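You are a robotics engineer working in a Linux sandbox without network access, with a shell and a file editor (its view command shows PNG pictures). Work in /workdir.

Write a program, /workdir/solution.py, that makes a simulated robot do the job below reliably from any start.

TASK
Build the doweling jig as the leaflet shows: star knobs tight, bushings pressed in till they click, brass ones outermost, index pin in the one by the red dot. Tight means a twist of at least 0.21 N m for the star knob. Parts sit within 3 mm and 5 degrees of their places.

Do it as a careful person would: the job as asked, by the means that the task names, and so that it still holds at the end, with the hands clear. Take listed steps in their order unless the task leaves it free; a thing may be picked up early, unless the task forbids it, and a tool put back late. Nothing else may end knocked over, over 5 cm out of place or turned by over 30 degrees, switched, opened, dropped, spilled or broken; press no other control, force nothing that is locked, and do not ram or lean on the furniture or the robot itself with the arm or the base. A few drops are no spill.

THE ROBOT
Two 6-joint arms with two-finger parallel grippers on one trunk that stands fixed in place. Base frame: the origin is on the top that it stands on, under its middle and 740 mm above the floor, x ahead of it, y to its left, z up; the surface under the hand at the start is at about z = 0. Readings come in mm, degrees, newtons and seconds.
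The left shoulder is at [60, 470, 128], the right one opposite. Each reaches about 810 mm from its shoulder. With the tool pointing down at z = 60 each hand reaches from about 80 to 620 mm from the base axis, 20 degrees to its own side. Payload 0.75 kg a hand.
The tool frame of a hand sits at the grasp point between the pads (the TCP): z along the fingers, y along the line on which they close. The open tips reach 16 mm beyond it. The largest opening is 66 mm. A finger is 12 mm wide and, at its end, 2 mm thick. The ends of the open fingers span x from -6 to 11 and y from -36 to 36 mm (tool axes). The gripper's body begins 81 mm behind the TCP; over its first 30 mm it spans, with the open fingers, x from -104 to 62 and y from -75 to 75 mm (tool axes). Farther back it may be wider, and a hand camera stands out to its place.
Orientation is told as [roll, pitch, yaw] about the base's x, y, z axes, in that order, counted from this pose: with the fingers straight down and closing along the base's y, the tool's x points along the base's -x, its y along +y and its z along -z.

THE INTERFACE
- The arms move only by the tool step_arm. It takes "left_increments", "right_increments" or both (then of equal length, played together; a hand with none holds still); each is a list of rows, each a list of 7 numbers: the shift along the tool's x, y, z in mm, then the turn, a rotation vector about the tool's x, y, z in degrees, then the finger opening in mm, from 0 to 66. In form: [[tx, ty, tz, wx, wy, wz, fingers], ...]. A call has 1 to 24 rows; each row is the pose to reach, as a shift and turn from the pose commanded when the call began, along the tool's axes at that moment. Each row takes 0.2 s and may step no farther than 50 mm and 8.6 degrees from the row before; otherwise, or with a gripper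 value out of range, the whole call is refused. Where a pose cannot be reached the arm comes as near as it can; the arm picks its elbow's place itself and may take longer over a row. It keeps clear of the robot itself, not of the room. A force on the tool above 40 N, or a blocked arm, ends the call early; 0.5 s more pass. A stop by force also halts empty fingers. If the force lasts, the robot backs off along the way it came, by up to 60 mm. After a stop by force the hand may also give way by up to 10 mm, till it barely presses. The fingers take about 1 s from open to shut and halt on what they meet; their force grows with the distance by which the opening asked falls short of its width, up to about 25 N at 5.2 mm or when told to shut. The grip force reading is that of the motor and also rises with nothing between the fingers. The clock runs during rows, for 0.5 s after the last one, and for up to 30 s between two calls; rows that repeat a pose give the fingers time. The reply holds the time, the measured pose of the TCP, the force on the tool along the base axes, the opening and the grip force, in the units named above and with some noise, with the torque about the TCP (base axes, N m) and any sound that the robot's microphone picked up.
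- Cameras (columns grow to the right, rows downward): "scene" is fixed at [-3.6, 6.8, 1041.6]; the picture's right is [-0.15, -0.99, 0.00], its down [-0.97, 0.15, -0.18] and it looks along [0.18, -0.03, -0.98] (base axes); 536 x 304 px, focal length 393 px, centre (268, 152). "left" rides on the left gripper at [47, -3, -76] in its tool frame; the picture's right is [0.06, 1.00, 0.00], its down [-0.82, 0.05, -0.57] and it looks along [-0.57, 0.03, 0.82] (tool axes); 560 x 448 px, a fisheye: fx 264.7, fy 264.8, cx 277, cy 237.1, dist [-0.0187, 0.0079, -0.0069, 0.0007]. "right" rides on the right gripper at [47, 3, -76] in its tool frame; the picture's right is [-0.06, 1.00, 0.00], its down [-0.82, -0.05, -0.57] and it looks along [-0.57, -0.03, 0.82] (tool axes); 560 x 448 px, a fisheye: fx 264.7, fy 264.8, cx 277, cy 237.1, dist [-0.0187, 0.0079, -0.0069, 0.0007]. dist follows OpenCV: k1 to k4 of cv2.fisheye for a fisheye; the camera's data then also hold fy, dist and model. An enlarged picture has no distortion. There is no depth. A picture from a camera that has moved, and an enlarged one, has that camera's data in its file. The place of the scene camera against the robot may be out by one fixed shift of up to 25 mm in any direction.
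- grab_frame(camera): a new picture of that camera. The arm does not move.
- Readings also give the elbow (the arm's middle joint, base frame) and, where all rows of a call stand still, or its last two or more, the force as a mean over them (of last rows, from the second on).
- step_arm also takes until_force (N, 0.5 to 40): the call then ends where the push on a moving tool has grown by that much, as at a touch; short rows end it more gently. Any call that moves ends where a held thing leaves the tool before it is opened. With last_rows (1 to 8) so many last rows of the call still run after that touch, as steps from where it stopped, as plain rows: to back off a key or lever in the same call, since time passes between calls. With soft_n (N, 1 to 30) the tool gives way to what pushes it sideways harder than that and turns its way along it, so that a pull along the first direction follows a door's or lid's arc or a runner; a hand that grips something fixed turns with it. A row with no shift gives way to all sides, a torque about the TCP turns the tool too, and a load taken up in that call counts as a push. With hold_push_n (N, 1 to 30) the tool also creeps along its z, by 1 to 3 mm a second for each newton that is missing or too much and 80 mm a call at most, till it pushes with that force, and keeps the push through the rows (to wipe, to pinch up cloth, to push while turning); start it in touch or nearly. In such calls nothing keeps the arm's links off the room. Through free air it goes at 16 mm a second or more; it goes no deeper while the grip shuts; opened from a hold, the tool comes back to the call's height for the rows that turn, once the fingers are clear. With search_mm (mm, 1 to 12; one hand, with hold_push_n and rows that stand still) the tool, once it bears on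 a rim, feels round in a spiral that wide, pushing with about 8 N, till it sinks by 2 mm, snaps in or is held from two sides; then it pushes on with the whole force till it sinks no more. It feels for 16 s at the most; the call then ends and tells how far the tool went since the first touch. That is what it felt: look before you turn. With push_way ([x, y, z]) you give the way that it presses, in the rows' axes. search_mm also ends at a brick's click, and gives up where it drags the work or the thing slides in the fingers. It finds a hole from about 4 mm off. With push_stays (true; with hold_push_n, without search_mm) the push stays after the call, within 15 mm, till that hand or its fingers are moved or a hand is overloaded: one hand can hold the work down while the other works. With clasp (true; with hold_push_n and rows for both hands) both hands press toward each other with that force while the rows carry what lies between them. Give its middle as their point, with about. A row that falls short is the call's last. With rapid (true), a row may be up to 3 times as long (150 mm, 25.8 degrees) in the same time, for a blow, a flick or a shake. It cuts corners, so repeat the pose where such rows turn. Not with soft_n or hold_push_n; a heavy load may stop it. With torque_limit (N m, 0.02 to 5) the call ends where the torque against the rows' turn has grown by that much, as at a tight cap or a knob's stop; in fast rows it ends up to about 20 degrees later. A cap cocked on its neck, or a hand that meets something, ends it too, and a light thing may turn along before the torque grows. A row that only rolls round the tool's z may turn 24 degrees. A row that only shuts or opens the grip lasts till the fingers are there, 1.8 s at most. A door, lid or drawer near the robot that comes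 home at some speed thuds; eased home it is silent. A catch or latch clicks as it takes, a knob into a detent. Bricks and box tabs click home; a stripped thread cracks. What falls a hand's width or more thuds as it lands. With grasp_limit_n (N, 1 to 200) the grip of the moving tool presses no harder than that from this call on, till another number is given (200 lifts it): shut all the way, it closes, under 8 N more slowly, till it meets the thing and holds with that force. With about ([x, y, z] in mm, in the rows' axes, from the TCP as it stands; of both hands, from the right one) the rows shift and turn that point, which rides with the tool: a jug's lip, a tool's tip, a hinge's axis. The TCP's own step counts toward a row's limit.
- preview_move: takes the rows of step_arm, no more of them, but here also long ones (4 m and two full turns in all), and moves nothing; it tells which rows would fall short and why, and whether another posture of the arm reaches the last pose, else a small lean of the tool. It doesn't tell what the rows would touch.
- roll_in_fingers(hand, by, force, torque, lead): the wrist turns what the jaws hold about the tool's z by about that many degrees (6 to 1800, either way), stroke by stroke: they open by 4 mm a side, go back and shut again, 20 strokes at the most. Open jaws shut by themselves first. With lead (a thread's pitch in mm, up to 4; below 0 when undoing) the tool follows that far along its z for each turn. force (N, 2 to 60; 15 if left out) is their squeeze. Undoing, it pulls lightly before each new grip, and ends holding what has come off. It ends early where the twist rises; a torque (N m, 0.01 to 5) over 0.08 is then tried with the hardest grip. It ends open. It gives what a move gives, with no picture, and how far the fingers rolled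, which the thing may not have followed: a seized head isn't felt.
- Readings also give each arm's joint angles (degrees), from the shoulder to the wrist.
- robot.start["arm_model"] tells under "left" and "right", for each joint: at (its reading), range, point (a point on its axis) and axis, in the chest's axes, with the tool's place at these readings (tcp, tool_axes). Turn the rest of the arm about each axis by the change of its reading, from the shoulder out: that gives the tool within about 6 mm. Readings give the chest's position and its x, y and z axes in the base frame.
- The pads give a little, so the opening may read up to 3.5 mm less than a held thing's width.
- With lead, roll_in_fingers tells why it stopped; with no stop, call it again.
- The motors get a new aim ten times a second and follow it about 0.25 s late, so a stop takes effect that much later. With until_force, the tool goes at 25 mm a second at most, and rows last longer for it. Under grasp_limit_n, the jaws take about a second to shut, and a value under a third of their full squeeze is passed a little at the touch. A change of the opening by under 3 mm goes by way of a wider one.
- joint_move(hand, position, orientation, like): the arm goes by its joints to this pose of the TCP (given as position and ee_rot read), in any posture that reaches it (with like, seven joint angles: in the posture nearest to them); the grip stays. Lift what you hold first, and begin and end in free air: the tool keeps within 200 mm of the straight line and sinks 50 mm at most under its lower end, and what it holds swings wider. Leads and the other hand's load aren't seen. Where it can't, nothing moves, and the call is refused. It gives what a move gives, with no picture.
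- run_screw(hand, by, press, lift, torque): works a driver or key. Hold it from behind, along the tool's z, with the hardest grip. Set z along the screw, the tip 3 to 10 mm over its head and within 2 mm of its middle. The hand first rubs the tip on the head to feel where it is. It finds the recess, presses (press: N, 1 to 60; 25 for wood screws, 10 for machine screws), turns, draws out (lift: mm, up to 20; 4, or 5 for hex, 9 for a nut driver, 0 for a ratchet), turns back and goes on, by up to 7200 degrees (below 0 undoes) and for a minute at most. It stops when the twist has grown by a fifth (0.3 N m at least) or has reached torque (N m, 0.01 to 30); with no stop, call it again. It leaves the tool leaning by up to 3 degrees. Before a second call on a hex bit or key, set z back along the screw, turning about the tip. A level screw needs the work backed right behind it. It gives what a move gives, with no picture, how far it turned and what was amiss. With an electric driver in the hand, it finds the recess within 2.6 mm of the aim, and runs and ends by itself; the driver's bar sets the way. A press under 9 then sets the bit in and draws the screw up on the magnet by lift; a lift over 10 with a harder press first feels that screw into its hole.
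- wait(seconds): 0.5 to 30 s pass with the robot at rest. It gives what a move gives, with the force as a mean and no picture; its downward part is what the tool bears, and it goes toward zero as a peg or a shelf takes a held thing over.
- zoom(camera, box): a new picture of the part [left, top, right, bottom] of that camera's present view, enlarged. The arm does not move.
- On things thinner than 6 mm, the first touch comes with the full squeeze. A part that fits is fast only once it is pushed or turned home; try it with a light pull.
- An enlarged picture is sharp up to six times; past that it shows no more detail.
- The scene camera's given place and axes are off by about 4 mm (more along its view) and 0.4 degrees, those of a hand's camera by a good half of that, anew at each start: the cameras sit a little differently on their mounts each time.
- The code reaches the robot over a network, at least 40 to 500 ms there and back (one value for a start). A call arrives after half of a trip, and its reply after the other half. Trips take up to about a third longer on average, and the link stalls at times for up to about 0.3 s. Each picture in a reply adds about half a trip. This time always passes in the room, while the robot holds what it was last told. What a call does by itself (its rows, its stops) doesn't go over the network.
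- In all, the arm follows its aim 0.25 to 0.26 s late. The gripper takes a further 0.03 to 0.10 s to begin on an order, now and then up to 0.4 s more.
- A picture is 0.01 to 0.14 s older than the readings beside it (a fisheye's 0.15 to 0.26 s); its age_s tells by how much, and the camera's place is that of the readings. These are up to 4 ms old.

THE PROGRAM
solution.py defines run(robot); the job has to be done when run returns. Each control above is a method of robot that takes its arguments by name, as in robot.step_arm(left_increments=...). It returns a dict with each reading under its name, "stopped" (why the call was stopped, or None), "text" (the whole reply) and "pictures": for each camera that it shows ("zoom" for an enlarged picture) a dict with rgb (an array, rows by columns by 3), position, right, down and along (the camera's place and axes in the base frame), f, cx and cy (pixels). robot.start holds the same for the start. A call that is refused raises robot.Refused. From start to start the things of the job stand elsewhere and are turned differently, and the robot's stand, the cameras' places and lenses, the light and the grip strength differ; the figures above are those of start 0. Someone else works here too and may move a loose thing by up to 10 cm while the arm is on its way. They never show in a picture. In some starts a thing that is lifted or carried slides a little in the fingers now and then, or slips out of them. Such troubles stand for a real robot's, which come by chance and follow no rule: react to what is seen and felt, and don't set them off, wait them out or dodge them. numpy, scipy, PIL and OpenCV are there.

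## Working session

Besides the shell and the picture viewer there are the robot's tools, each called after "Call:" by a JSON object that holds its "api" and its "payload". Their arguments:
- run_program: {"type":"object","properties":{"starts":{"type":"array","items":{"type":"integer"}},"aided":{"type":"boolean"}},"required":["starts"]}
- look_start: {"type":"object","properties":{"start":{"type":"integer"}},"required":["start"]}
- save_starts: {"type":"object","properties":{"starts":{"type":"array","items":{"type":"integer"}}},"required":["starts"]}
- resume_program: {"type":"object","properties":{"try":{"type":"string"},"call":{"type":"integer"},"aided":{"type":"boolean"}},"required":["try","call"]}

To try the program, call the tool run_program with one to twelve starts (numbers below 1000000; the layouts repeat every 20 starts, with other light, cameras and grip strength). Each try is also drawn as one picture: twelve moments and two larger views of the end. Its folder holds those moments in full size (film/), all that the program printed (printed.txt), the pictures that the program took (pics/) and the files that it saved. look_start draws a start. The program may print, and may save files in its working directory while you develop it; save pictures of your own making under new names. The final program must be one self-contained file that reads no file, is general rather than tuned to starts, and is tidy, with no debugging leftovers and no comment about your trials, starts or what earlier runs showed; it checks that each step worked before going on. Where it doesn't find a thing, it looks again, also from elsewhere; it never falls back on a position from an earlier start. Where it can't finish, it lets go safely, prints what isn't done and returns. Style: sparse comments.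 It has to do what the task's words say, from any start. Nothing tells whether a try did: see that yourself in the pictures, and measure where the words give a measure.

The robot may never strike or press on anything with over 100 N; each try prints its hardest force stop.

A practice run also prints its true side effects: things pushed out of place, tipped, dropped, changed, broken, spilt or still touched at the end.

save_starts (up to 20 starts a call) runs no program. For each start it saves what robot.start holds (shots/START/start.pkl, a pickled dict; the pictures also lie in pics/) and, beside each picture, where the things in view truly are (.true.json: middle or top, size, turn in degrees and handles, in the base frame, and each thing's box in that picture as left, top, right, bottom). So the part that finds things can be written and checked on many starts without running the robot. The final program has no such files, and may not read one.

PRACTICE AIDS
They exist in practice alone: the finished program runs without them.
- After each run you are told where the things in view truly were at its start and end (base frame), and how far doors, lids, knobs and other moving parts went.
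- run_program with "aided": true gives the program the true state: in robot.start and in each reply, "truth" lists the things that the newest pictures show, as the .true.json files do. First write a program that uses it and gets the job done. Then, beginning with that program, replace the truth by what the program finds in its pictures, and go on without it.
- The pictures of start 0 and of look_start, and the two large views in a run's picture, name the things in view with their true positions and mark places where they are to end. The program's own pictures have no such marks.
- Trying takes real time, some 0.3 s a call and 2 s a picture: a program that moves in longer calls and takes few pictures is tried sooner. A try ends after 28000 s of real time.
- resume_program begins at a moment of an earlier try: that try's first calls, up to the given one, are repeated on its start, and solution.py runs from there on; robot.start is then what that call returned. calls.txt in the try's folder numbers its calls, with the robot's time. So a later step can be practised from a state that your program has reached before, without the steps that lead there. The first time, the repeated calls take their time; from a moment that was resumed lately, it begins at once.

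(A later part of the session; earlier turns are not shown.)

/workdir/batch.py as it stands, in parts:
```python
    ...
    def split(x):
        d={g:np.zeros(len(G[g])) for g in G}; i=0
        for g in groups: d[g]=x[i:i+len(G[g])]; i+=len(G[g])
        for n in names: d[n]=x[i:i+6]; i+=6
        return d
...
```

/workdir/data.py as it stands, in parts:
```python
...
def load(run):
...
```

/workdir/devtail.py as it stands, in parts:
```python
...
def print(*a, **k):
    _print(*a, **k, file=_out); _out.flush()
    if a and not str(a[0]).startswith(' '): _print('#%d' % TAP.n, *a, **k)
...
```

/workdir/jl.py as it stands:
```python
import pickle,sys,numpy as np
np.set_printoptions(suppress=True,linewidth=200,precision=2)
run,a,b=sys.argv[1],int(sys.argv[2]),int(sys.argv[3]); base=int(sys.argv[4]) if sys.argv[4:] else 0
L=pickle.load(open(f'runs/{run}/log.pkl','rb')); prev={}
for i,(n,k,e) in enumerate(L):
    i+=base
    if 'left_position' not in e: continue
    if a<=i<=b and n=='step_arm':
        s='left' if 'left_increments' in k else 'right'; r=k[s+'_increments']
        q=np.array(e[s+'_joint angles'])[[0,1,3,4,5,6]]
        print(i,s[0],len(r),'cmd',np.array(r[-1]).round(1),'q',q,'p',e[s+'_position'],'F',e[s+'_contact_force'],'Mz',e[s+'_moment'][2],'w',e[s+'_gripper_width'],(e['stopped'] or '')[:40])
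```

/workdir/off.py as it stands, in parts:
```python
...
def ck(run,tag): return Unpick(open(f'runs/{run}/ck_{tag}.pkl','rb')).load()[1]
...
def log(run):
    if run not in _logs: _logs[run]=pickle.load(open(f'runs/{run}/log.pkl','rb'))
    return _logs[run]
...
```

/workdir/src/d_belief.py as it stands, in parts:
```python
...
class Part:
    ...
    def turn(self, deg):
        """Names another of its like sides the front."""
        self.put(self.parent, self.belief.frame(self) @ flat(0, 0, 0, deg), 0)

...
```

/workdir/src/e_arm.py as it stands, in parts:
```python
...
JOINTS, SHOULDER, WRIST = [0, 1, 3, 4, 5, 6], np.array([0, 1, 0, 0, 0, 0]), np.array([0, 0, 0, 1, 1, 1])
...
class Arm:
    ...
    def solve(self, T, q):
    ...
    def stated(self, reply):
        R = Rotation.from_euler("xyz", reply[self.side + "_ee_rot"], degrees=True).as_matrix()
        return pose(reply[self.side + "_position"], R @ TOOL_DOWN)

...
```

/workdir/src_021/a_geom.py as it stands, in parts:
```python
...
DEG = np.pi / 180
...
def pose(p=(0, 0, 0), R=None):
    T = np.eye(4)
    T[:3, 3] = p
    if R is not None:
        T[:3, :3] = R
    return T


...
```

Call:
{"api": "run_program", "payload": {"starts": [144,153,158,139,140,141,142,145]}}

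```text
start 144: the program ran to its end; ended at 906 s after 389 calls; force stops 0; side effects: none; picture: runs/023_start144/film.png
truly, at the start (base frame, mm): beech jig fence middle [191.0, 17.0, 26.0], turned -112.0 degrees; drilled jig plate middle [287.0, 370.0, 13.0], turned -77.0 degrees; index pin middle [328.0, -264.0, 24.0], turned -19.0 degrees; thick washer middle [140.0, 305.0, 24.0], turned -90.0 degrees; thick washer middle [140.0, 255.0, 24.0], turned -90.0 degrees; brass drill bushing middle [240.0, -160.0, 35.0], turned -89.0 degrees; steel drill bushing middle [188.0, -160.0, 35.0], turned -89.0 degrees; steel drill bushing middle [189.0, -310.0, 35.0], turned -89.0 degrees; steel drill bushing middle [240.0, -210.0, 35.0], turned -89.0 degrees; steel drill bushing middle [189.0, -260.0, 35.0], turned -89.0 degrees; brass drill bushing middle [188.0, -210.0, 35.0], turned -89.0 degrees; star knob middle [65.0, -129.0, 12.0], turned -166.0 degrees; star knob middle [92.0, -262.0, 12.0], turned -144.0 degrees; leaflet middle [448.0, -4.0, 133.0], turned -95.0 degrees; bushing block middle [214.0, -235.0, 18.0], turned -89.0 degrees
truly, at the end (base frame, mm): beech jig fence middle [339.0, 314.0, 18.0], turned -80.0 degrees; drilled jig plate middle [349.0, 316.0, 29.0], turned -80.0 degrees; index pin middle [328.0, -264.0, 24.0], turned -19.0 degrees; thick washer middle [339.0, 423.0, 17.0], turned -79.0 degrees; brass drill bushing middle [240.0, -160.0, 35.0], turned -89.0 degrees; steel drill bushing middle [188.0, -160.0, 35.0], turned -89.0 degrees; steel drill bushing middle [189.0, -310.0, 35.0], turned -89.0 degrees; steel drill bushing middle [240.0, -210.0, 35.0], turned -89.0 degrees; steel drill bushing middle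 [189.0, -260.0, 35.0], turned -89.0 degrees; brass drill bushing middle [188.0, -210.0, 35.0], turned -89.0 degrees; star knob middle [353.0, 426.0, 18.0], turned -80.0 degrees; bushing block middle [214.0, -235.0, 18.0], turned -89.0 degrees; small primed panel middle [290.0, 750.0, 78.0], turned -90.0 degrees; small primed panel middle [220.0, 750.0, 78.0], turned -90.0 degrees; leaflet middle [449.0, -28.0, 133.0], turned -93.0 degrees
#76 Trying again: the plate has slid in the fingers.
#275 Trying again: the fingers have lost the star knob.
#282 Trying again: the star knob is not where it was.
#294 Trying again: no hand can take the star knob to its place.
#303 Trying again: the star knob is not where it was.
#314 Trying again: the star knob is not where it was.
#327 Trying again: the star knob is not where it was.
#352 Trying again: the plate is not where it was.
#382 Stopped: the fence is nowhere to be seen. Not done: star knob, steel bushing, steel bushing, steel bushing, steel bushing, brass bushing, brass bushing, index pin.
#389 sim 906 s real 1421 s cpu 101 s

start 153: the program ran to its end; ended at 599 s after 264 calls; force stops 0; side effects: none; picture: runs/023_start153/film.png
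truly, at the start (base frame, mm): beech jig fence middle [145.0, -3.0, 26.0], turned -98.0 degrees; drilled jig plate middle [254.0, 283.0, 16.0], turned 73.0 degrees; index pin middle [301.0, -276.0, 29.0], turned -98.0 degrees; thick washer middle [140.0, 205.0, 24.0], turned -90.0 degrees; thick washer middle [140.0, 155.0, 24.0], turned -90.0 degrees; brass drill bushing middle [314.0, -177.0, 35.0], turned -98.0 degrees; steel drill bushing middle [263.0, -170.0, 35.0], turned -98.0 degrees; steel drill bushing middle [243.0, -319.0, 35.0], turned -98.0 degrees; steel drill bushing middle [307.0, -226.0, 35.0], turned -98.0 degrees; steel drill bushing middle [249.0, -269.0, 35.0], turned -98.0 degrees; brass drill bushing middle [256.0, -220.0, 35.0], turned -98.0 degrees; star knob middle [64.0, -197.0, 12.0], turned -82.0 degrees; star knob middle [172.0, -236.0, 12.0], turned -6.0 degrees; leaflet middle [473.0, 26.0, 133.0], turned -85.0 degrees; bushing block middle [278.0, -248.0, 18.0], turned -98.0 degrees
truly, at the end (base frame, mm): beech jig fence middle [225.0, -42.0, 26.0], turned -161.0 degrees; drilled jig plate middle [244.0, -92.0, 6.0], turned 19.0 degrees; index pin middle [301.0, -276.0, 29.0], turned -98.0 degrees; thick washer middle [140.0, 205.0, 24.0], turned -90.0 degrees; thick washer middle [140.0, 155.0, 24.0], turned -90.0 degrees; brass drill bushing middle [314.0, -177.0, 35.0], turned -98.0 degrees; steel drill bushing middle [263.0, -170.0, 35.0], turned -98.0 degrees; steel drill bushing middle [243.0, -319.0, 35.0], turned -98.0 degrees; steel drill bushing middle [307.0, -226.0, 35.0], turned -98.0 degrees; steel drill bushing middle [249.0, -269.0, 35.0], turned -98.0 degrees; brass drill bushing middle [256.0, -220.0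, 35.0], turned -98.0 degrees; star knob middle [64.0, -197.0, 12.0], turned -82.0 degrees; star knob middle [172.0, -236.0, 12.0], turned -6.0 degrees; bushing block middle [278.0, -248.0, 18.0], turned -98.0 degrees; small primed panel middle [289.0, 650.0, 78.0], turned -90.0 degrees; small primed panel middle [220.0, 650.0, 78.0], turned -90.0 degrees
#79 Trying again: the plate has slid in the fingers.
#93 Trying again: the plate did not go in.
#100 Trying again: the left arm stopped in row 8 (left hand): the held thing left the tool; the commanded pose is now the measured one.
#134 Trying again: the plate is nowhere to be seen.
#166 Trying again: the plate is nowhere to be seen.
#198 Trying again: the plate is nowhere to be seen.
#230 Trying again: the plate is nowhere to be seen.
#262 Stopped: the plate is nowhere to be seen. Not done: plate, washer, washer, star knob, star knob, steel bushing, steel bushing, steel bushing, steel bushing, brass bushing, brass bushing, index pin.
#264 sim 599 s real 710 s cpu 58 s

start 158: the program ran to its end; ended at 941 s after 460 calls; force stops 0; side effects: none; picture: runs/023_start158/film.png
truly, at the start (base frame, mm): beech jig fence middle [259.0, -19.0, 26.0], turned -117.0 degrees; drilled jig plate middle [274.0, 311.0, 15.0], turned -73.0 degrees; index pin middle [322.0, -179.0, 24.0], turned 81.0 degrees; thick washer middle [140.0, 305.0, 24.0], turned -90.0 degrees; thick washer middle [140.0, 255.0, 24.0], turned -90.0 degrees; brass drill bushing middle [238.0, -197.0, 35.0], turned -90.0 degrees; steel drill bushing middle [186.0, -197.0, 35.0], turned -90.0 degrees; steel drill bushing middle [185.0, -347.0, 35.0], turned -90.0 degrees; steel drill bushing middle [238.0, -247.0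, 35.0], turned -90.0 degrees; steel drill bushing middle [186.0, -297.0, 35.0], turned -90.0 degrees; brass drill bushing middle [186.0, -247.0, 35.0], turned -90.0 degrees; star knob middle [4.0, -187.0, 12.0], turned -19.0 degrees; star knob middle [105.0, -336.0, 12.0], turned -82.0 degrees; small primed panel middle [290.0, 750.0, 78.0], turned -90.0 degrees; bushing block middle [212.0, -272.0, 18.0], turned -90.0 degrees; small primed panel middle [220.0, 750.0, 78.0], turned -90.0 degrees
truly, at the end (base frame, mm): beech jig fence middle [235.0, -52.0, 26.0], turned -163.0 degrees; drilled jig plate middle [238.0, -62.0, 36.0], turned 17.0 degrees; index pin middle [166.0, -102.0, 44.0], turned 138.0 degrees; thick washer middle [132.0, -84.0, 44.0], turned -111.0 degrees; thick washer middle [337.0, -20.0, 44.0], turned -81.0 degrees; brass drill bushing middle [166.0, -102.0, 41.0], turned -31.0 degrees; steel drill bushing middle [228.0, -83.0, 41.0], turned -137.0 degrees; steel drill bushing middle [258.0, -73.0, 41.0], turned -72.0 degrees; steel drill bushing middle [289.0, -64.0, 41.0], turned -72.0 degrees; steel drill bushing middle [197.0, -93.0, 41.0], turned -92.0 degrees; brass drill bushing middle [319.0, -54.0, 41.0], turned -92.0 degrees; star knob middle [338.0, -20.0, 58.0], turned 149.0 degrees; star knob middle [132.0, -85.0, 58.0], turned 38.0 degrees; bushing block middle [214.0, -271.0, 18.0], turned -91.0 degrees
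#459 The jig is built.
#460 sim 940 s real 1361 s cpu 47 s

start 139: the program ran to its end; ended at 926 s after 407 calls; force stops 0; side effects: none; picture: runs/023_start139/film.png
truly, at the start (base frame, mm): beech jig fence middle [410.0, 108.0, 26.0], turned -90.0 degrees; drilled jig plate middle [324.0, 325.0, 16.0], turned -90.0 degrees; index pin middle [381.0, -352.0, 24.0], turned -96.0 degrees; thick washer middle [240.0, 305.0, 24.0], turned -90.0 degrees; thick washer middle [240.0, 255.0, 24.0], turned -90.0 degrees; brass drill bushing middle [326.0, -231.0, 35.0], turned -90.0 degrees; steel drill bushing middle [274.0, -231.0, 35.0], turned -90.0 degrees; steel drill bushing middle [274.0, -381.0, 35.0], turned -90.0 degrees; steel drill bushing middle [326.0, -281.0, 35.0], turned -90.0 degrees; steel drill bushing middle [274.0, -331.0, 35.0], turned -90.0 degrees; brass drill bushing middle [274.0, -281.0, 35.0], turned -90.0 degrees; star knob middle [184.0, -64.0, 12.0], turned -102.0 degrees; star knob middle [142.0, -232.0, 12.0], turned -137.0 degrees; bushing block middle [300.0, -306.0, 18.0], turned -90.0 degrees; leaflet middle [589.0, 129.0, 133.0], turned -82.0 degrees
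truly, at the end (base frame, mm): beech jig fence middle [237.0, 19.0, 26.0], turned -22.0 degrees; drilled jig plate middle [233.0, 9.0, 36.0], turned -22.0 degrees; index pin middle [153.0, 23.0, 44.0], turned -15.0 degrees; thick washer middle [137.0, 59.0, 44.0], turned -126.0 degrees; thick washer middle [337.0, -21.0, 44.0], turned -97.0 degrees; brass drill bushing middle [153.0, 23.0, 41.0], turned -52.0 degrees; steel drill bushing middle [212.0, -1.0, 41.0], turned -67.0 degrees; steel drill bushing middle [183.0, 11.0, 41.0], turned -26.0 degrees; steel drill bushing middle [272.0, -24.0, 41.0], turned -49.0 degrees; steel drill bushing middle [242.0, -12.0, 41.0], turned -46.0 degrees; brass drill bushing middle [302.0, -36.0, 41.0], turned -82.0 degrees; star knob middle [137.0, 59.0, 58.0], turned 127.0 degrees; star knob middle [337.0, -21.0, 58.0], turned 89.0 degrees; bushing block middle [300.0, -306.0, 18.0], turned -90.0 degrees; leaflet middle [589.0, 129.0, 133.0], turned -82.0 degrees
#275 Trying again: the steel bushing did not go in.
#406 The jig is built.
#407 sim 926 s real 1274 s cpu 43 s

start 140: the program ran to its end; ended at 876 s after 414 calls; force stops 0; side effects: none; picture: runs/023_start140/film.png
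truly, at the start (base frame, mm): beech jig fence middle [263.0, 62.0, 26.0], turned -167.0 degrees; drilled jig plate middle [339.0, 330.0, 14.0], turned 75.0 degrees; index pin middle [330.0, -181.0, 24.0], turned 144.0 degrees; thick washer middle [190.0, 255.0, 24.0], turned -90.0 degrees; thick washer middle [190.0, 205.0, 24.0], turned -90.0 degrees; brass drill bushing middle [239.0, -205.0, 35.0], turned -89.0 degrees; steel drill bushing middle [187.0, -205.0, 35.0], turned -89.0 degrees; steel drill bushing middle [189.0, -355.0, 35.0], turned -89.0 degrees; steel drill bushing middle [240.0, -255.0, 35.0], turned -89.0 degrees; steel drill bushing middle [189.0, -305.0, 35.0], turned -89.0 degrees; brass drill bushing middle [188.0, -255.0, 35.0], turned -89.0 degrees; star knob middle [91.0, -52.0, 12.0], turned 47.0 degrees; star knob middle [7.0, -277.0, 12.0], turned -88.0 degrees; leaflet middle [540.0, 86.0, 133.0], turned -98.0 degrees; bushing block middle [214.0, -280.0, 18.0], turned -89.0 degrees
truly, at the end (base frame, mm): beech jig fence middle [230.0, -54.0, 26.0], turned 16.0 degrees; drilled jig plate middle [233.0, -64.0, 36.0], turned 16.0 degrees; index pin middle [161.0, -102.0, 44.0], turned -139.0 degrees; thick washer middle [126.0, -84.0, 44.0], turned 98.0 degrees; thick washer middle [334.0, -24.0, 44.0], turned -96.0 degrees; brass drill bushing middle [160.0, -102.0, 41.0], turned -38.0 degrees; steel drill bushing middle [222.0, -85.0, 41.0], turned -96.0 degrees; steel drill bushing middle [191.0, -93.0, 41.0], turned -60.0 degrees; steel drill bushing middle [284.0, -67.0, 41.0], turned -74.0 degrees; steel drill bushing middle [253.0, -76.0, 41.0], turned -74.0 degrees; brass drill bushing middle [314.0, -58.0, 41.0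], turned -97.0 degrees; star knob middle [127.0, -84.0, 58.0], turned 45.0 degrees; star knob middle [334.0, -25.0, 58.0], turned 84.0 degrees; bushing block middle [215.0, -279.0, 18.0], turned -89.0 degrees; small primed panel middle [340.0, 700.0, 78.0], turned -90.0 degrees; small primed panel middle [270.0, 700.0, 78.0], turned -90.0 degrees
#413 The jig is built.
#414 sim 876 s real 1260 s cpu 47 s

start 141: the program ran to its end; ended at 969 s after 455 calls; force stops 0; side effects: none; picture: runs/023_start141/film.png
truly, at the start (base frame, mm): beech jig fence middle [224.0, 8.0, 26.0], turned -134.0 degrees; drilled jig plate middle [245.0, 460.0, 13.0], turned -87.0 degrees; index pin middle [348.0, -311.0, 29.0], turned -109.0 degrees; thick washer middle [140.0, 305.0, 24.0], turned -90.0 degrees; thick washer middle [140.0, 255.0, 24.0], turned -90.0 degrees; brass drill bushing middle [381.0, -217.0, 35.0], turned -109.0 degrees; steel drill bushing middle [332.0, -200.0, 35.0], turned -109.0 degrees; steel drill bushing middle [282.0, -341.0, 35.0], turned -109.0 degrees; steel drill bushing middle [365.0, -264.0, 35.0], turned -109.0 degrees; steel drill bushing middle [299.0, -294.0, 35.0], turned -109.0 degrees; brass drill bushing middle [316.0, -247.0, 35.0], turned -109.0 degrees; star knob middle [194.0, -163.0, 12.0], turned -126.0 degrees; star knob middle [57.0, -155.0, 12.0], turned -31.0 degrees; leaflet middle [488.0, 97.0, 133.0], turned -97.0 degrees; bushing block middle [332.0, -279.0, 18.0], turned -109.0 degrees
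truly, at the end (base frame, mm): beech jig fence middle [215.0, -43.0, 26.0], turned -169.0 degrees; drilled jig plate middle [217.0, -54.0, 36.0], turned 11.0 degrees; index pin middle [142.0, -86.0, 44.0], turned -15.0 degrees; thick washer middle [109.0, -64.0, 44.0], turned -115.0 degrees; thick washer middle [320.0, -23.0, 44.0], turned -114.0 degrees; brass drill bushing middle [142.0, -86.0, 41.0], turned -46.0 degrees; steel drill bushing middle [267.0, -61.0, 41.0], turned -95.0 degrees; steel drill bushing middle [236.0, -67.0, 41.0], turned -64.0 degrees; steel drill bushing middle [173.0, -80.0, 41.0], turned -79.0 degrees; steel drill bushing middle [204.0, -73.0, 41.0], turned -83.0 degrees; brass drill bushing middle [299.0, -55.0, 41.0], turned -98.0 degrees; star knob middle [321.0, -23.0, 58.0], turned 80.0 degrees; star knob middle [109.0, -64.0, 58.0], turned 88.0 degrees; bushing block middle [332.0, -280.0, 18.0], turned -109.0 degrees; small primed panel middle [289.0, 750.0, 78.0], turned -90.0 degrees; leaflet middle [488.0, 97.0, 133.0], turned -97.0 degrees
#454 The jig is built.
#455 sim 969 s real 1337 s cpu 45 s

start 142: the program ran to its end; ended at 1109 s after 465 calls; force stops 0; side effects: none; picture: runs/023_start142/film.png
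truly, at the start (base frame, mm): beech jig fence middle [272.0, 52.0, 26.0], turned -90.0 degrees; drilled jig plate middle [365.0, 222.0, 14.0], turned -100.0 degrees; index pin middle [434.0, -247.0, 24.0], turned 72.0 degrees; thick washer middle [240.0, 305.0, 24.0], turned -90.0 degrees; thick washer middle [240.0, 255.0, 24.0], turned -90.0 degrees; brass drill bushing middle [302.0, -167.0, 35.0], turned -88.0 degrees; steel drill bushing middle [250.0, -169.0, 35.0], turned -88.0 degrees; steel drill bushing middle [256.0, -319.0, 35.0], turned -88.0 degrees; steel drill bushing middle [304.0, -217.0, 35.0], turned -88.0 degrees; steel drill bushing middle [254.0, -269.0, 35.0], turned -88.0 degrees; brass drill bushing middle [252.0, -219.0, 35.0], turned -88.0 degrees; star knob middle [190.0, -95.0, 12.0], turned -148.0 degrees; star knob middle [50.0, -180.0, 12.0], turned -82.0 degrees; bushing block middle [279.0, -243.0, 18.0], turned -88.0 degrees; leaflet middle [560.0, 102.0, 133.0], turned -88.0 degrees
truly, at the end (base frame, mm): beech jig fence middle [225.0, -11.0, 26.0], turned -41.0 degrees; drilled jig plate middle [218.0, -19.0, 36.0], turned -41.0 degrees; index pin middle [147.0, 21.0, 44.0], turned 112.0 degrees; thick washer middle [143.0, 60.0, 44.0], turned -169.0 degrees; thick washer middle [307.0, -81.0, 44.0], turned 91.0 degrees; brass drill bushing middle [146.0, 21.0, 41.0], turned -56.0 degrees; steel drill bushing middle [171.0, 0.0, 41.0], turned -74.0 degrees; steel drill bushing middle [219.0, -42.0, 41.0], turned -50.0 degrees; steel drill bushing middle [243.0, -63.0, 41.0], turned -71.0 degrees; steel drill bushing middle [195.0, -21.0, 41.0], turned -71.0 degrees; brass drill bushing middle [267.0, -84.0, 41.0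], turned -101.0 degrees; star knob middle [307.0, -81.0, 58.0], turned 67.0 degrees; star knob middle [143.0, 60.0, 58.0], turned 143.0 degrees; bushing block middle [280.0, -243.0, 18.0], turned -88.0 degrees; small primed panel middle [320.0, 750.0, 78.0], turned -90.0 degrees; small primed panel middle [390.0, 750.0, 78.0], turned -90.0 degrees
#138 Trying again: the star knob is not where it was.
#222 Trying again: the fingers have lost the star knob.
#257 Trying again: the plate is not where it was.
#271 Trying again: the star knob lies otherwise than it seemed.
#329 Trying again: the steel bushing did not go in.
#344 Trying again: the steel bushing did not go in.
#464 The jig is built.
#465 sim 1109 s real 1481 s cpu 61 s

start 145: the program ran to its end; ended at 698 s after 331 calls; force stops 0; side effects: none; picture: runs/023_start145/film.png
truly, at the start (base frame, mm): beech jig fence middle [231.0, 58.0, 26.0], turned -124.0 degrees; drilled jig plate middle [230.0, 376.0, 16.0], turned 75.0 degrees; index pin middle [321.0, -201.0, 24.0], turned -150.0 degrees; thick washer middle [140.0, 305.0, 24.0], turned -90.0 degrees; thick washer middle [140.0, 255.0, 24.0], turned -90.0 degrees; brass drill bushing middle [243.0, -171.0, 35.0], turned -93.0 degrees; steel drill bushing middle [191.0, -169.0, 35.0], turned -93.0 degrees; steel drill bushing middle [183.0, -318.0, 35.0], turned -93.0 degrees; steel drill bushing middle [240.0, -221.0, 35.0], turned -93.0 degrees; steel drill bushing middle [186.0, -269.0, 35.0], turned -93.0 degrees; brass drill bushing middle [188.0, -219.0, 35.0], turned -93.0 degrees; star knob middle [104.0, -121.0, 12.0], turned 19.0 degrees; star knob middle [3.0, -192.0, 12.0], turned 54.0 degrees; leaflet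 middle [457.0, 87.0, 133.0], turned -95.0 degrees; bushing block middle [213.0, -245.0, 18.0], turned -93.0 degrees
truly, at the end (base frame, mm): beech jig fence middle [184.0, 13.0, 26.0], turned -19.0 degrees; drilled jig plate middle [181.0, 2.0, 36.0], turned -19.0 degrees; index pin middle [321.0, -201.0, 24.0], turned -150.0 degrees; thick washer middle [81.0, 48.0, 44.0], turned -97.0 degrees; thick washer middle [285.0, -22.0, 44.0], turned -82.0 degrees; brass drill bushing middle [243.0, -171.0, 35.0], turned -93.0 degrees; steel drill bushing middle [191.0, -169.0, 35.0], turned -93.0 degrees; steel drill bushing middle [183.0, -318.0, 35.0], turned -93.0 degrees; steel drill bushing middle [240.0, -221.0, 35.0], turned -93.0 degrees; steel drill bushing middle [186.0, -269.0, 35.0], turned -93.0 degrees; brass drill bushing middle [188.0, -219.0, 35.0], turned -93.0 degrees; star knob middle [286.0, -23.0, 58.0], turned -12.0 degrees; star knob middle [82.0, 48.0, 62.0], turned -94.0 degrees; bushing block middle [213.0, -245.0, 18.0], turned -93.0 degrees; small primed panel middle [289.0, 750.0, 78.0], turned -90.0 degrees; leaflet middle [457.0, 87.0, 133.0], turned -95.0 degrees
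#251 Trying again: the fingers have lost the star knob.
#258 Trying again: the star knob is not where it was.
#267 Trying again: no hand can take the star knob to its place.
#276 Trying again: no hand can take the star knob to its place.
#286 Trying again: the star knob is not where it was.
#297 Trying again: the plate is not where it was.
#320 Trying again: the star knob is not where it was.
#330 Stopped: the star knob is not where it was. Not done: star knob, steel bushing, steel bushing, steel bushing, steel bushing, brass bushing, brass bushing, index pin.
#331 sim 698 s real 975 s cpu 98 s
```

```bash
cd /workdir; for s in 144 145 142; do echo == $s; grep -B22 -A16 -m1 "have lost the star" runs/023_start$s/detail.txt | cut -c1-150; done
```

```text
== 144
  #239 match plate ok  q0.98 n66 s5 [ 0.2 -0.3  0.3]
  #244 aimed [-0.3  2.2  9.2] [ 1.1  0.4 -0.6] F [ 1.9 15.6  1.8] w 28.6
  #245 dipped [-0.4  0.8 -1.6] [ 0.1  0.8 -0.6] F [ 0.3  5.9 10.6] w 28.6
  #246 match star knob ok  q0.92 n235 s3 [ 0.1 -0.   0. ] grip [1.  0.3 0.5] tilt 0.7
   stroke 226 [108.4  75.9  74.5] twist 0.09 [ 1.8 12.2 12.6]
   regrip [108.   76.5  79.8] rise 1.3 28.6 idle 0.06 [1.4 6.2 0.4]
   stroke 406 [107.3  76.2  79.5] twist 0.06 [ 3.  22.   0.6]
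   regrip [107.9  76.4  71.9] rise -4.4 28.6 idle 0.03 [ 1.5 13.2  7.6]
   stroke 586 [106.2  76.7  71.6] twist 0.04 [ 0.2 -3.8  2. ]
   regrip [105.4  76.6  77.6] rise 2.9 28.6 idle 0.03 [-1.4 -8.3 -3.7]
   stroke 766 [104.9  76.8  77.4] twist 0.08 [-0.6 -2.1 -1.2]
   regrip [105.3  77.3  70.3] rise -3.6 28.6 idle 0.0 [1.  9.2 4.7]
   stroke 946 [102.6  77.2  69.8] twist 0.03 [-1.3 -4.4  1.5]
   regrip [103.3  78.2  77.6] rise 3.5 28.6 idle 0.03 [ 3.  17.   0.7]
   stroke 1126 [102.5  78.7  77. ] twist 0.01 [1.5 9.5 0.1]
   regrip [102.4  77.1  69.4] rise -4.4 28.6 idle 0.06 [ 0.1 -1.6  4.4]
   stroke 1306 [98.5 79.3 68.9] twist 0.06 [ 0.7 10.6  5.5]
   regrip [97.9 80.1 77.4] rise 3.1 29.9 idle 0.01 [ 1.  10.1 -1.2]
   stroke 1486 [100.7  77.9  75.9] twist 0.09 [ 0.6 -3.3 14.2]
   regrip [99.4 77.7 66.9] rise -4.5 30.4 idle 0.03 [-0.8 -6.1 -0.2]
   stroke 1666 [94.4 79.8 65.9] twist 0.06 [-0.8  0.8  9.3]
   regrip [96.8 80.9 73.7] rise 4.9 0.0 idle 0.03 [ 0.7 14.1 -2.6]
Trying again: the fingers have lost the star knob.
  #282 match star knob BAD q0.32 n261 s2 / q0.34 n262 s2 [0. 0. 0.]
Trying again: the star knob is not where it was.
  #286 trial star knob q0.43 n158 s3
  #286 trial star knob q0.43 n150 s1
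  #286 trial star knob q0.44 n102 s3
  #291 trial star knob q0.42 n124 s6
  #291 trial star knob q0.35 n125 s3
  #291 trial star knob q0.42 n67 s9
  #291 trial star knob q0.35 n104 s1
  #291 trial star knob q0.43 n47 s10
  #291 trial star knob q0.51 n32 s10
  #291 trial star knob q0.55 n37 s10
  #291 trial star knob q0.41 n105 s6
  #291 trial star knob q0.47 n83 s6
  #291 trial star knob q0.49 n79 s8
  #291 trial star knob q0.36 n104 s7
== 145
   step 0.19 [ 0.9  0.3 15.1] [297.7 -25.5  72.1]
   regrip [296.6 -26.4  66.1] rise -0.8 28.9 idle 0.0 [-2.9 -3.5  1.7]
   step 0.20 [ 4.2  8.8 16.2] [296.6 -26.4  66.1]
   step 0.28 [ 1.4  2.2 17.1] [296.6 -26.4  66. ]
   step 0.36 [ 0.  -0.6 13.3] [296.6 -26.3  66. ]
   tight after 1709
  #218 match plate ok  q0.91 n157 s11 [0.7 4.7 0.4]
 == step 6 fit_knob call 218 t 420
  #220 match star knob ok  q0.74 n246 s8 / q0.74 n246 s7 [-0.1  0.4 -0.7]
  #230 match star knob ok  q0.80 n232 s2 / q0.82 n232 s1 [-1.3 -0.1  0.6] grip [ 1.2  0.1 -1.9] tilt 1.0
  #233 match plate ok  q0.96 n93 s1 [-0.1  0.1  0.4]
  #235 match star knob ok  q0.81 n216 s0 / q0.80 n216 s0 [ 0.  0. -0.] grip [ 1.2  0.1 -1.9] tilt 1.1
  #235 match plate ok  q0.98 n62 s1 [ 0.2 -0.2 -0. ]
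  #240 aimed [-0.2  0.9  3.5] [ 1.  -0.  -0.1] F [ 0.5  1.8 -0.6] w 28.9
  #241 dipped [-0.3  2.  -1.3] [ 0.9 -0.  -0.1] F [ -1.8 -16.3   2. ] w 28.9
  #242 match star knob ok  q0.79 n240 s4 / q0.81 n240 s0 [ 0.1 -0.  -0. ] grip [ 1.3  0.1 -1.8] tilt 1.3
   stroke 225 [108.4  77.2  72.9] twist 0.06 [0.6 3.1 7.6]
   regrip [108.1  79.9  87. ] rise 0.6 28.9 idle 0.0 [-0.7 -0.4  0.3]
   stroke 405 [110.   79.5  86. ] twist 0.05 [2.2 7.7 3.5]
   regrip [110.   79.5  69.5] rise -13.1 27.4 idle 0.03 [-0.9 -8.3 -0.4]
   stroke 585 [107.6  80.4  68.5] twist 0.09 [ 1.3 16.   5.8]
   regrip [105.9  83.1  75.7] rise 3.8 0.0 idle 0.01 [ 0.7 10.4 -4.2]
Trying again: the fingers have lost the star knob.
  #258 match star knob BAD q0.31 n254 s1 / q0.41 n233 s6 [0. 0. 0.]
Trying again: the star knob is not where it was.
  #262 trial star knob q0.37 n157 s5
  #262 trial star knob q0.37 n142 s3
  #262 trial star knob q0.32 n52 s2
  #267 trial star knob q0.46 n97 s3
  #267 trial star knob q0.45 n96 s6
  #267 trial star knob q0.45 n90 s12
  #267 trial star knob q0.44 n83 s7
  #267 trial star knob q0.43 n102 s6
  #267 trial star knob q0.44 n102 s3
  #267 trial star knob q0.49 n99 s3
  #267 trial star knob q0.50 n101 s3
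  #267 trial star knob q0.40 n88 s6
  #267 trial star knob q0.43 n79 s7
  #267 trial star knob q0.51 n70 s10
== 142
   step 0.16 [ 1.9  1.5 15.9] [353.4 -22.5  67.9]
   step 0.26 [ 7.1  8.6 18. ] [353.4 -22.7  67.9]
   step 0.20 [ 4.9  5.2 18.8] [353.4 -22.6  67.9]
   step 0.27 [-1.1 -1.5 17.7] [353.3 -22.6  67.9]
   step 0.32 [-1.7 -1.1 17.4] [353.4 -22.6  67.8]
   step 0.37 [-0.2 -1.1 17.4] [353.5 -22.6  67.8]
   tight after 1716
  #193 match plate ok  q0.96 n88 s22 / q0.96 n88 s3 [-3.2 -4.1 -0.6]
 == step 6 fit_knob call 193 t 483
  #195 match star knob ok  q0.67 n253 s6 / q0.65 n251 s3 [-0.3  0.4  0.5]
  #203 match star knob ok  q0.89 n242 s1 [-0.4  0.1  0.3] grip [-0.6  0.2 -0.7] tilt 1.2
  #206 match plate ok  q0.97 n185 s2 [0.4 0.4 0. ]
  #208 match star knob ok  q0.89 n235 s0 [ 0.  0. -0.] grip [-0.6  0.2 -0.7] tilt 1.2
  #208 match plate ok  q0.95 n93 s5 [0.4 0.  0.3]
  #213 aimed [-0.6  1.   6.3] [ 0.1  0.4 -0.3] F [ -3.6 -15.1  -3.2] w 28.6
  #214 dipped [ 0.1  0.  -0.6] [-0.1 -0.3 -0.2] F [ -2.7 -12.7   7.1] w 28.6
  #215 match star knob ok  q0.90 n247 s3 [ 0.  -0.1 -0.2] grip [-0.7  0.2 -0.5] tilt 1.2
   stroke 299 [151.6  59.8  74. ] twist 0.07 [ 0.2  3.  11.9]
   stroke 316 [151.8  59.9  73.9] twist 0.09 [ 0.8 -1.7  9.3]
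   regrip [151.8  59.2  75.7] rise 0.8 28.6 idle 0.07 [-0.2 -3.3  0. ]
   stroke 615 [152.4  59.7  75.8] twist 0.12 [ 3.  10.1  0.2]
   regrip [151.7  59.2  66.6] rise -2.2 26.5 idle 0.02 [ 2.2 10.8  5.4]
Trying again: the fingers have lost the star knob.
  #230 match star knob ok  q0.78 n259 s4 / q0.78 n259 s2 [2.8 2.2 0.1]
   stroke 772 [154.   60.   72.7] twist 0.07 [ 0.8 -0.7  0.2]
   regrip [153.7  59.5  75.6] rise 0.7 28.7 idle 0.02 [ 1.7 -7.7 -0.1]
   stroke 1070 [153.7  59.8  75.2] twist 0.08 [ 0.3 -3.3  0. ]
   regrip [153.3  60.2  71.7] rise -2.8 28.6 idle 0.0 [-1.3  5.5  1.1]
   stroke 1368 [153.8  59.2  70.7] twist 0.09 [ 1.6 -2.3  4.3]
   regrip [153.   58.5  74.5] rise 0.7 28.6 idle 0.01 [ 0.8 -3.   0.2]
   stroke 1667 [154.8  58.6  73.1] twist 0.03 [ 1.8 -2.9  9.6]
   regrip [154.   58.6  69.5] rise -2.8 28.6 idle 0.02 [-1.4  3.9  2.5]
  #251 step_arm STOP: stopped in row 7 (left hand): the torque grew by the amount asked; the commanded pose is now the measured one
   stroke 1737 [153.   59.3  69.4] twist 0.26 [ 1.6 -2.  -0.2]
   step 0.28 [-1.9  5.  10.8] [153.2  59.4  69.4]
   step 0.36 [ 0.  -2.9 15.4] [153.2  59.5  69.3]
   tight after 1738
  #257 match plate BAD q0.31 n87 s8 / q0.40 n93 s7 [0. 0. 0.]
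Trying again: the plate is not where it was.
```

```bash
cd /workdir; cat off.py | head -40; cat > cq.py <<'EOF'
"""commanded vs. measured joints: cq.py run side a b"""
import sys,pickle,numpy as np
from off import *
run,side,a,b=sys.argv[1],sys.argv[2],int(sys.argv[3]),int(sys.argv[4])
import glob
job=ck(run,sorted(glob.glob(f'runs/{run}/ck_*.pkl'))[0].split('ck_')[1][:-4]); arm=getattr(job,side)
L=pickle.load(open(f'runs/{run}/log.pkl','rb'))
C=arm.stated(L[0][2]); qc=np.array(L[0][2][side+'_joint angles'])[JOINTS]*DEG
np.set_printoptions(precision=2,suppress=True,linewidth=200)
for i,(n,k,e) in enumerate(L):
    if 'left_position' not in e: continue
    q=arm.solve(arm.stated(e),np.array(e[side+'_joint angles'])[JOINTS]*DEG)
    if n=='step_arm' and side+'_increments' in k:
        r=np.array(k[side+'_increments'][-1]); C=C@pose(r[:3],turn(r[3:6]*DEG))
        if e['stopped']: C=arm.stated(e)
        qc=arm.solve(C,q)
        if a<=i<=b: print(i,len(k[side+'_increments']),'q',q/DEG,'cmd-q',(qc-q)/DEG,'z',e[side+'_position'][2],'Fz',e[side+'_contact_force'][2],'w',e[side+'_gripper_width'],'STOP' if e['stopped'] else '')
EOF
python cq.py 023_start145 left 222 251
```

```text
"""offline: load a checkpoint and pictures of a run"""
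import pickle,sys,glob,os
_src=''.join(open(f).read() for f in sorted(glob.glob('/workdir/src/[a-z]_*.py')))
exec(_src)
np.set_printoptions(suppress=True,linewidth=200,precision=2)
class Fake:
    Refused=ValueError
    def grab_frame(s,camera): return s.reply
    def zoom(s,camera,box): return s.reply
FAKE=Fake()
class Unpick(pickle.Unpickler):
    def persistent_load(s,p): return FAKE if p=='robot' else globals()[p[6:]] if p[:5]=='class' else globals()[p[6:]].shape
def ck(run,tag): return Unpick(open(f'runs/{run}/ck_{tag}.pkl','rb')).load()[1]
_logs={}
def log(run):
    if run not in _logs: _logs[run]=pickle.load(open(f'runs/{run}/log.pkl','rb'))
    return _logs[run]
def picfile(run,n):
    fs=sorted((f for f in glob.glob(f'runs/{run}/pics/*.png') if not f.split('/')[-1].startswith('000_')),key=lambda f:int(f.split('/')[-1].split('_')[0]))
    total=sum(bool(x[2].get('cams')) for x in log(run)); fs=fs[len(fs)-total:] if len(fs)>total else fs
    return fs[sum(bool(x[2].get('cams')) for x in log(run)[:n])]
def pic(job,run,n,base=0):
    L=log(run); name,k,e=L[n-base]; last=next(x[2] for x in L[n-base::-1] if 'left_position' in x[2])
    for arm in job.arms: arm.read(last)
    (c,cam),=e['cams'].items(); f=picfile(run,n-base)
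    FAKE.reply={'pictures':{x:dict(cam,rgb=cv2.imread(f)[:,:,::-1]) for x in ('left','right','zoom')}}
    return job.picture(job.left if k['camera']=='left' else job.right)
def overlay(v,fits,k=1):
    im=cv2.resize(v.rgb,None,fx=k,fy=k,interpolation=cv2.INTER_CUBIC)[:,:,::-1].copy()
    for f in fits:
        if f is None or not f.count: continue
        for u,m in zip(v.project(apply(f.T,f.X)),f.met):
            cv2.circle(im,tuple(int(x) for x in np.round(((u+.5)*k-.5)*16)),14,(0,255,0) if m>.5 else (0,0,255),-1,cv2.LINE_AA,4)
    return im
def sheet(ims,nc,out='view/a.png',maxw=1300):
    h=max(i.shape[0] for i in ims); w=max(i.shape[1] for i in ims)
    ims=[cv2.copyMakeBorder(i,0,h-i.shape[0],0,w-i.shape[1],0) for i in ims]
    while len(ims)%nc: ims.append(ims[0]*0)
    m=np.vstack([np.hstack(ims[i:i+nc]) for i in range(0,len(ims),nc)]); s=min(1,maxw/m.shape[1],maxw/m.shape[0])
    cv2.imwrite(out,cv2.resize(m,None,fx=s,fy=s,interpolation=cv2.INTER_AREA))
```

```bash
cd /workdir; python cq.py 023_start145 left 222 251 2>&1 | tail -5; grep -n "def _in\|start" runs/023_start145/calls.txt | head -3; python - <<'EOF'
import pickle
L=pickle.load(open('/workdir/runs/023_start145/log.pkl','rb'))
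for i in range(240,252): print(i,L[i][0],{k:(len(v) if isinstance(v,list) else v) for k,v in L[i][1].items()})
EOF
```

```text
240 step_arm {'right_increments': 5}
241 step_arm {'right_increments': 4}
242 zoom {'camera': 'right', 'box': 4}
243 step_arm {'right_increments': 12, 'torque_limit': 0.1}
244 step_arm {'right_increments': 3}
245 step_arm {'right_increments': 11}
246 step_arm {'right_increments': 10, 'torque_limit': 0.1}
247 step_arm {'right_increments': 3}
248 step_arm {'right_increments': 11}
249 step_arm {'right_increments': 10, 'torque_limit': 0.1}
250 step_arm {'right_increments': 3}
251 step_arm {'right_increments': 11}
```

```bash
cd /workdir; python cq.py 023_start145 right 226 251 | cut -c1-170; python cq.py 023_start144 right 244 262 | cut -c1-170
```

```text
226 5 q [100.64  -0.53 132.26   2.41  46.86  15.17] cmd-q [ 0.42  1.14 -1.54  0.79  0.43  0.77] z 29.2 Fz 0.7 w 44.8 
227 5 q [100.69   0.41 132.23   2.31  46.72  15.09] cmd-q [ 0.34  1.42 -1.49  1.18  0.51  0.71] z 24.7 Fz 1.0 w 44.8 
228 3 q [100.74   0.56 132.24   2.45  46.53  14.93] cmd-q [ 0.35  0.94 -1.54  0.92  0.56  0.8 ] z 23.9 Fz 0.3 w 28.9 
229 6 q [100.76  -1.49 131.28   2.19  49.15  15.2 ] cmd-q [ 0.31  0.68 -2.02  1.09  0.89  0.67] z 37.8 Fz -7.2 w 28.9 
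231 19 q [63.8  35.43 60.68  1.37 84.36 -5.46] cmd-q [-0.08  0.53 -0.33 -0.06 -0.13  1.1 ] z 106.3 Fz 0.0 w 28.9 
232 19 q [ 84.96  42.35  49.81   2.47  88.6  -66.37] cmd-q [-0.25  1.42 -1.52  0.47  0.34  0.93] z 98.7 Fz 2.3 w 28.9 
234 6 q [ 84.89  41.77  53.49   2.14  84.23 -66.15] cmd-q [-0.46 -0.31 -1.52  0.57  0.57  1.  ] z 85.0 Fz 0.9 w 28.9 
236 5 q [ 84.89  41.68  53.62   2.14  84.18 -66.15] cmd-q [-0.22  0.76 -1.92  0.46  0.47  0.89] z 85.1 Fz -0.3 w 28.9 
237 5 q [ 84.9   41.64  53.66   2.09  84.32 -66.13] cmd-q [-0.23  0.72 -1.81  0.51  0.18  0.86] z 85.3 Fz -1.8 w 28.9 
238 5 q [ 84.92  41.78  53.78   1.86  84.04 -66.1 ] cmd-q [-0.24  0.52 -1.85  0.68  0.39  0.84] z 83.3 Fz -0.4 w 28.9 
239 5 q [ 84.88  41.71  54.17   2.05  83.65 -66.17] cmd-q [-0.17  0.73 -2.1   0.5   0.65  0.95] z 82.0 Fz 0.4 w 28.9 
240 5 q [ 84.9   41.68  54.18   2.11  83.3  -66.16] cmd-q [-0.24  0.69 -2.32  0.38  0.62  0.86] z 82.2 Fz -0.6 w 28.9 
241 4 q [ 84.9   42.21  54.15   2.15  82.9  -66.18] cmd-q [-0.22  1.92 -2.33  0.42  1.07  0.89] z 77.4 Fz 2.0 w 28.9 
243 12 q [ 84.74  42.37  54.     1.95  83.02 159.27] cmd-q [-0.06  1.71 -1.94  0.69  0.7   1.37] z 76.6 Fz 7.6 w 28.9 
244 3 q [ 84.73  41.18  55.12   1.96  81.92 159.23] cmd-q [-0.22  0.67 -3.27  0.47  1.6   0.9 ] z 82.1 Fz 0.9 w 44.8 
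245 11 q [ 84.76  41.18  53.5    2.    83.12 -20.7 ] cmd-q [-0.26  0.76 -1.82  0.4   0.56  0.83] z 90.6 Fz 0.3 w 28.9 
246 10 q [ 84.66  40.95  54.11   1.75  82.55 159.43] cmd-q [-0.16  0.92 -2.18  0.68  0.87  1.24] z 89.6 Fz 3.5 w 28.9 
247 3 q [ 84.68  42.26  54.13   1.79  81.97 159.41] cmd-q [-0.24  1.69 -2.23  0.47  1.11  0.87] z 77.0 Fz 3.6 w 44.8 
248 11 q [ 84.73  42.79  53.9    1.55  82.32 -20.51] cmd-q [-0.29  1.25 -2.16  0.68  0.92  0.79] z 73.1 Fz -0.4 w 27.4 
249 10 q [ 84.94  42.88  53.94   1.72  82.06 159.27] cmd-q [-0.49  1.1  -1.95  0.55  0.92  1.57] z 72.1 Fz 5.8 w 27.4 
250 3 q [ 85.16  42.72  53.86   1.88  82.14 159.28] cmd-q [-0.46 -0.7  -2.1   0.31  0.43  0.85] z 74.0 Fz -5.8 w 45.1 
251 11 q [ 85.13  42.3   53.63   1.69  81.86 -20.72] cmd-q [-0.43 -0.19 -2.03  0.46  0.88  0.86] z 79.3 Fz -4.2 w 0.0 
244 5 q [ 83.83  42.07  52.34   2.43  88.25 -61.37] cmd-q [-0.14  0.79 -2.28  0.46  1.5   0.84] z 88.3 Fz 1.8 w 28.6 
245 7 q [ 83.84  43.1   52.54   2.43  88.06 -61.39] cmd-q [-0.13  2.14 -2.55  0.45  1.24  0.86] z 77.7 Fz 10.6 w 28.6 
247 12 q [ 83.66  43.44  52.14   2.58  88.21 164.34] cmd-q [ 0.03  1.78 -1.96  0.34  0.85  1.31] z 76.6 Fz 12.6 w 28.6 
248 3 q [ 83.67  43.34  52.24   2.7   88.14 164.34] cmd-q [-0.15 -0.25 -2.42  0.33  1.02  0.85] z 77.0 Fz -6.8 w 44.7 
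249 11 q [ 83.76  43.06  51.8    2.47  88.57 -15.66] cmd-q [-0.23  0.06 -2.06  0.54  0.72  0.86] z 81.8 Fz 0.4 w 28.6 
250 10 q [ 83.7   42.75  52.43   2.85  87.97 164.04] cmd-q [-0.18  0.34 -2.49  0.18  1.08  1.51] z 81.5 Fz 0.6 w 28.6 
251 3 q [ 83.72  43.    52.7    2.98  87.71 163.85] cmd-q [-0.16  2.   -2.56  0.35  1.21  1.03] z 77.8 Fz 3.5 w 44.7 
252 11 q [ 83.66  43.68  52.2    2.75  87.97 -15.99] cmd-q [-0.09  1.36 -2.14  0.55  1.07  0.88] z 74.0 Fz 7.6 w 28.6 
253 10 q [ 83.75  43.64  52.34   3.    87.74 164.08] cmd-q [-0.19  1.37 -2.08  0.33  1.06  1.36] z 73.7 Fz 2.0 w 28.6 
254 3 q [ 83.75  43.33  52.12   2.98  87.96 163.99] cmd-q [-0.15 -0.23 -2.09  0.47  0.73  0.94] z 77.7 Fz -3.1 w 44.7 
255 11 q [ 83.83  42.97  52.41   3.01  87.93 -16.14] cmd-q [-0.22  0.18 -2.46  0.43  0.88  1.08] z 79.6 Fz -3.7 w 28.6 
256 10 q [ 83.84  42.99  52.39   3.14  87.85 164.06] cmd-q [-0.23  0.12 -2.26  0.32  0.72  1.47] z 79.5 Fz -1.2 w 28.6 
257 3 q [ 83.87  43.18  52.52   2.98  87.38 164.08] cmd-q [-0.17  1.98 -2.43  0.65  1.42  0.83] z 77.0 Fz 4.6 w 44.7 
258 11 q [ 83.82  43.88  52.14   3.08  87.81 -15.85] cmd-q [-0.12  1.31 -2.12  0.52  1.12  0.77] z 72.4 Fz 4.7 w 28.6 
259 10 q [ 84.04  43.95  52.1    3.26  87.85 163.96] cmd-q [-0.33  1.21 -1.9   0.36  0.84  1.22] z 72.0 Fz 1.5 w 28.6 
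260 3 q [ 84.05  43.46  52.23   3.24  87.57 164.06] cmd-q [-0.17 -0.08 -2.48  0.48  1.23  0.76] z 75.9 Fz -2.1 w 44.7 
261 11 q [ 84.02  43.3   51.81   3.14  88.13 -16.05] cmd-q [-0.12  0.12 -2.13  0.56  0.8   0.88] z 79.6 Fz 0.7 w 28.6 
262 10 q [ 83.97  43.21  52.08   3.51  87.67 163.56] cmd-q [-0.08  0.17 -2.21  0.2   1.01  1.71] z 79.1 Fz 0.1 w 28.6 
```

```bash
cd /workdir; awk '/== step 2/,0' runs/023_start153/detail.txt | cut -c1-150 | head -60; R=runs/023_start153; ls $R | grep fit | tail -22 | tr '\n' ' '; python jl.py 023_start153 93 102 | cut -c1-200
```

```text
 == step 2 fit_loose call 60 t 132
  #63 match plate ok  q0.99 n252 s5 [ 0.7  0.5 -0.3]
  #63 trial plate q0.98 n252 s0
  #63 trial plate q0.67 n235 s0
  #73 match plate ok  q0.98 n276 s0 [0.4 0.  0.3] grip [ 4.3 -0.1  6.2] tilt 0.8
  #75 match fence ok  q0.82 n46 s3 / q0.82 n46 s1 [1.4 0.7 0.4]
  #77 match fence ok  q0.87 n35 s1 / q0.87 n35 s0 [ 0.3 -0.6  0.1]
  #79 match plate ok  q0.28 n277 s11 / q0.99 n266 s5 [-0.2 -0.  -5.6] grip [ 4.1  0.1 11.8] tilt 0.3
Trying again: the plate has slid in the fingers.
  #83 match fence ok  q0.90 n39 s1 [-0.3  0.2  0. ]
  #85 match fence ok  q0.88 n35 s1 / q1.00 n32 s1 [-2.9 -1.7 -0. ]
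  #87 match plate ok  q0.99 n266 s0 [-0. -0. -0.] grip [ 4.1  0.1 11.8] tilt 0.3
  #89 match plate ok  q0.99 n266 s0 [-0. -0. -0.] grip [ 4.   0.1 11.8] tilt 0.3
  #90 aimed [ 0.3 -1.3  6.5] [-0.6 -0.1  0.2] F [-0.3  1.9 -2.4] w 57.7
  #91 dipped [-0.7 -0.   0.2] [ 0.3 -0.2  0.2] F [-3.7  9.6  4.4] w 57.7
  #92 wiggled [-1.3  1.8 -0. ] [0.7 0.1 0.1] F [-3.2 10.   8.8] w 57.7
  #93 wiggled [-1.1  1.5 -0.2] [0.5 0.1 0.2] F [ 2.2 -8.5 15.9] w 57.7
Trying again: the plate did not go in.
  #97 match fence ok  q0.84 n62 s8 / q0.86 n62 s1 [ 3.1  1.5 -0. ]
  #99 match fence ok  q0.91 n41 s2 [ 0.7 -0.4 -0.1]
  #100 step_arm STOP: stopped in row 8 (left hand): the held thing left the tool; the commanded pose is now the measured one
Trying again: the left arm stopped in row 8 (left hand): the held thing left the tool; the commanded pose is now the measured one.
Trying again: the plate is nowhere to be seen.
Trying again: the plate is nowhere to be seen.
Trying again: the plate is nowhere to be seen.
Trying again: the plate is nowhere to be seen.
Stopped: the plate is nowhere to be seen. Not done: plate, washer, washer, star knob, star knob, steel bushing, steel bushing, steel bushing, steel bu
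sim 599 s real 710 s cpu 58 s
fit0032.jpg fit0035.jpg fit0036.jpg fit0038.jpg fit0039.jpg fit0041.jpg fit0043.jpg fit0045.jpg fit0053.jpg fit0055.jpg fit0060.jpg fit0063.jpg fit0073.jpg fit0075.jpg fit0077.jpg fit0079.jpg fit0083.jpg fit0085.jpg fit0087.jpg fit0089.jpg fit0097.jpg fit0099.jpg 93 l 23 cmd [-0.  -0.1  0.2 -0.2  0.3  0.   0. ] q [ 74.2  42.7  53.    0.   81.1 -82.7] p [211.3, -65.6, 78.6] F [2.2, -8.5, 15.9] Mz 0.03 w 57.7 
95 l 7 cmd [ -1.5   4.1 -61.7  -2.9  -0.7   0.4   0. ] q [ 74.2  42.2  48.1  -0.1  86.7 -82.6] p [211.8, -65.0, 109.1] F [1.6, -4.1, -5.9] Mz -0.02 w 57.7 
96 l 8 cmd [ 96.7 -71.2 -72.6   0.7   1.   -0.1   0. ] q [ 63.8  21.9  68.8   0.   86.1 -93.2] p [271.0, 40.7, 181.3] F [7.8, -16.5, 0.4] Mz 0.0 w 57.7 
98 l 9 cmd [-166.4   -8.3   50.7    0.9   -1.9   -0.3    0. ] q [ 83.5  24.9  72.1   0.2  80.3 -73.4] p [114.9, -14.7, 139.4] F [-1.6, 11.2, -3.4] Mz -0.02 w 57.7 
100 l 8 cmd [74.8 81.8 27.7  0.3  1.   0.2  0. ] q [ 73.6  42.5  46.3   0.2  88.5 -83.4] p [216.4, -63.0, 115.7] F [-4.6, 14.0, -4.0] Mz -0.02 w 7.4 stopped in row 8 (left hand): the held t
102 l 3 cmd [ 0.  -0.5  3.4  0.5  0.  -0.  66. ] q [ 73.6  42.5  46.2   0.2  88.7 -83.4] p [216.3, -63.0, 116.0] F [-3.5, 12.5, -1.8] Mz 0.02 w 66.0 
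```

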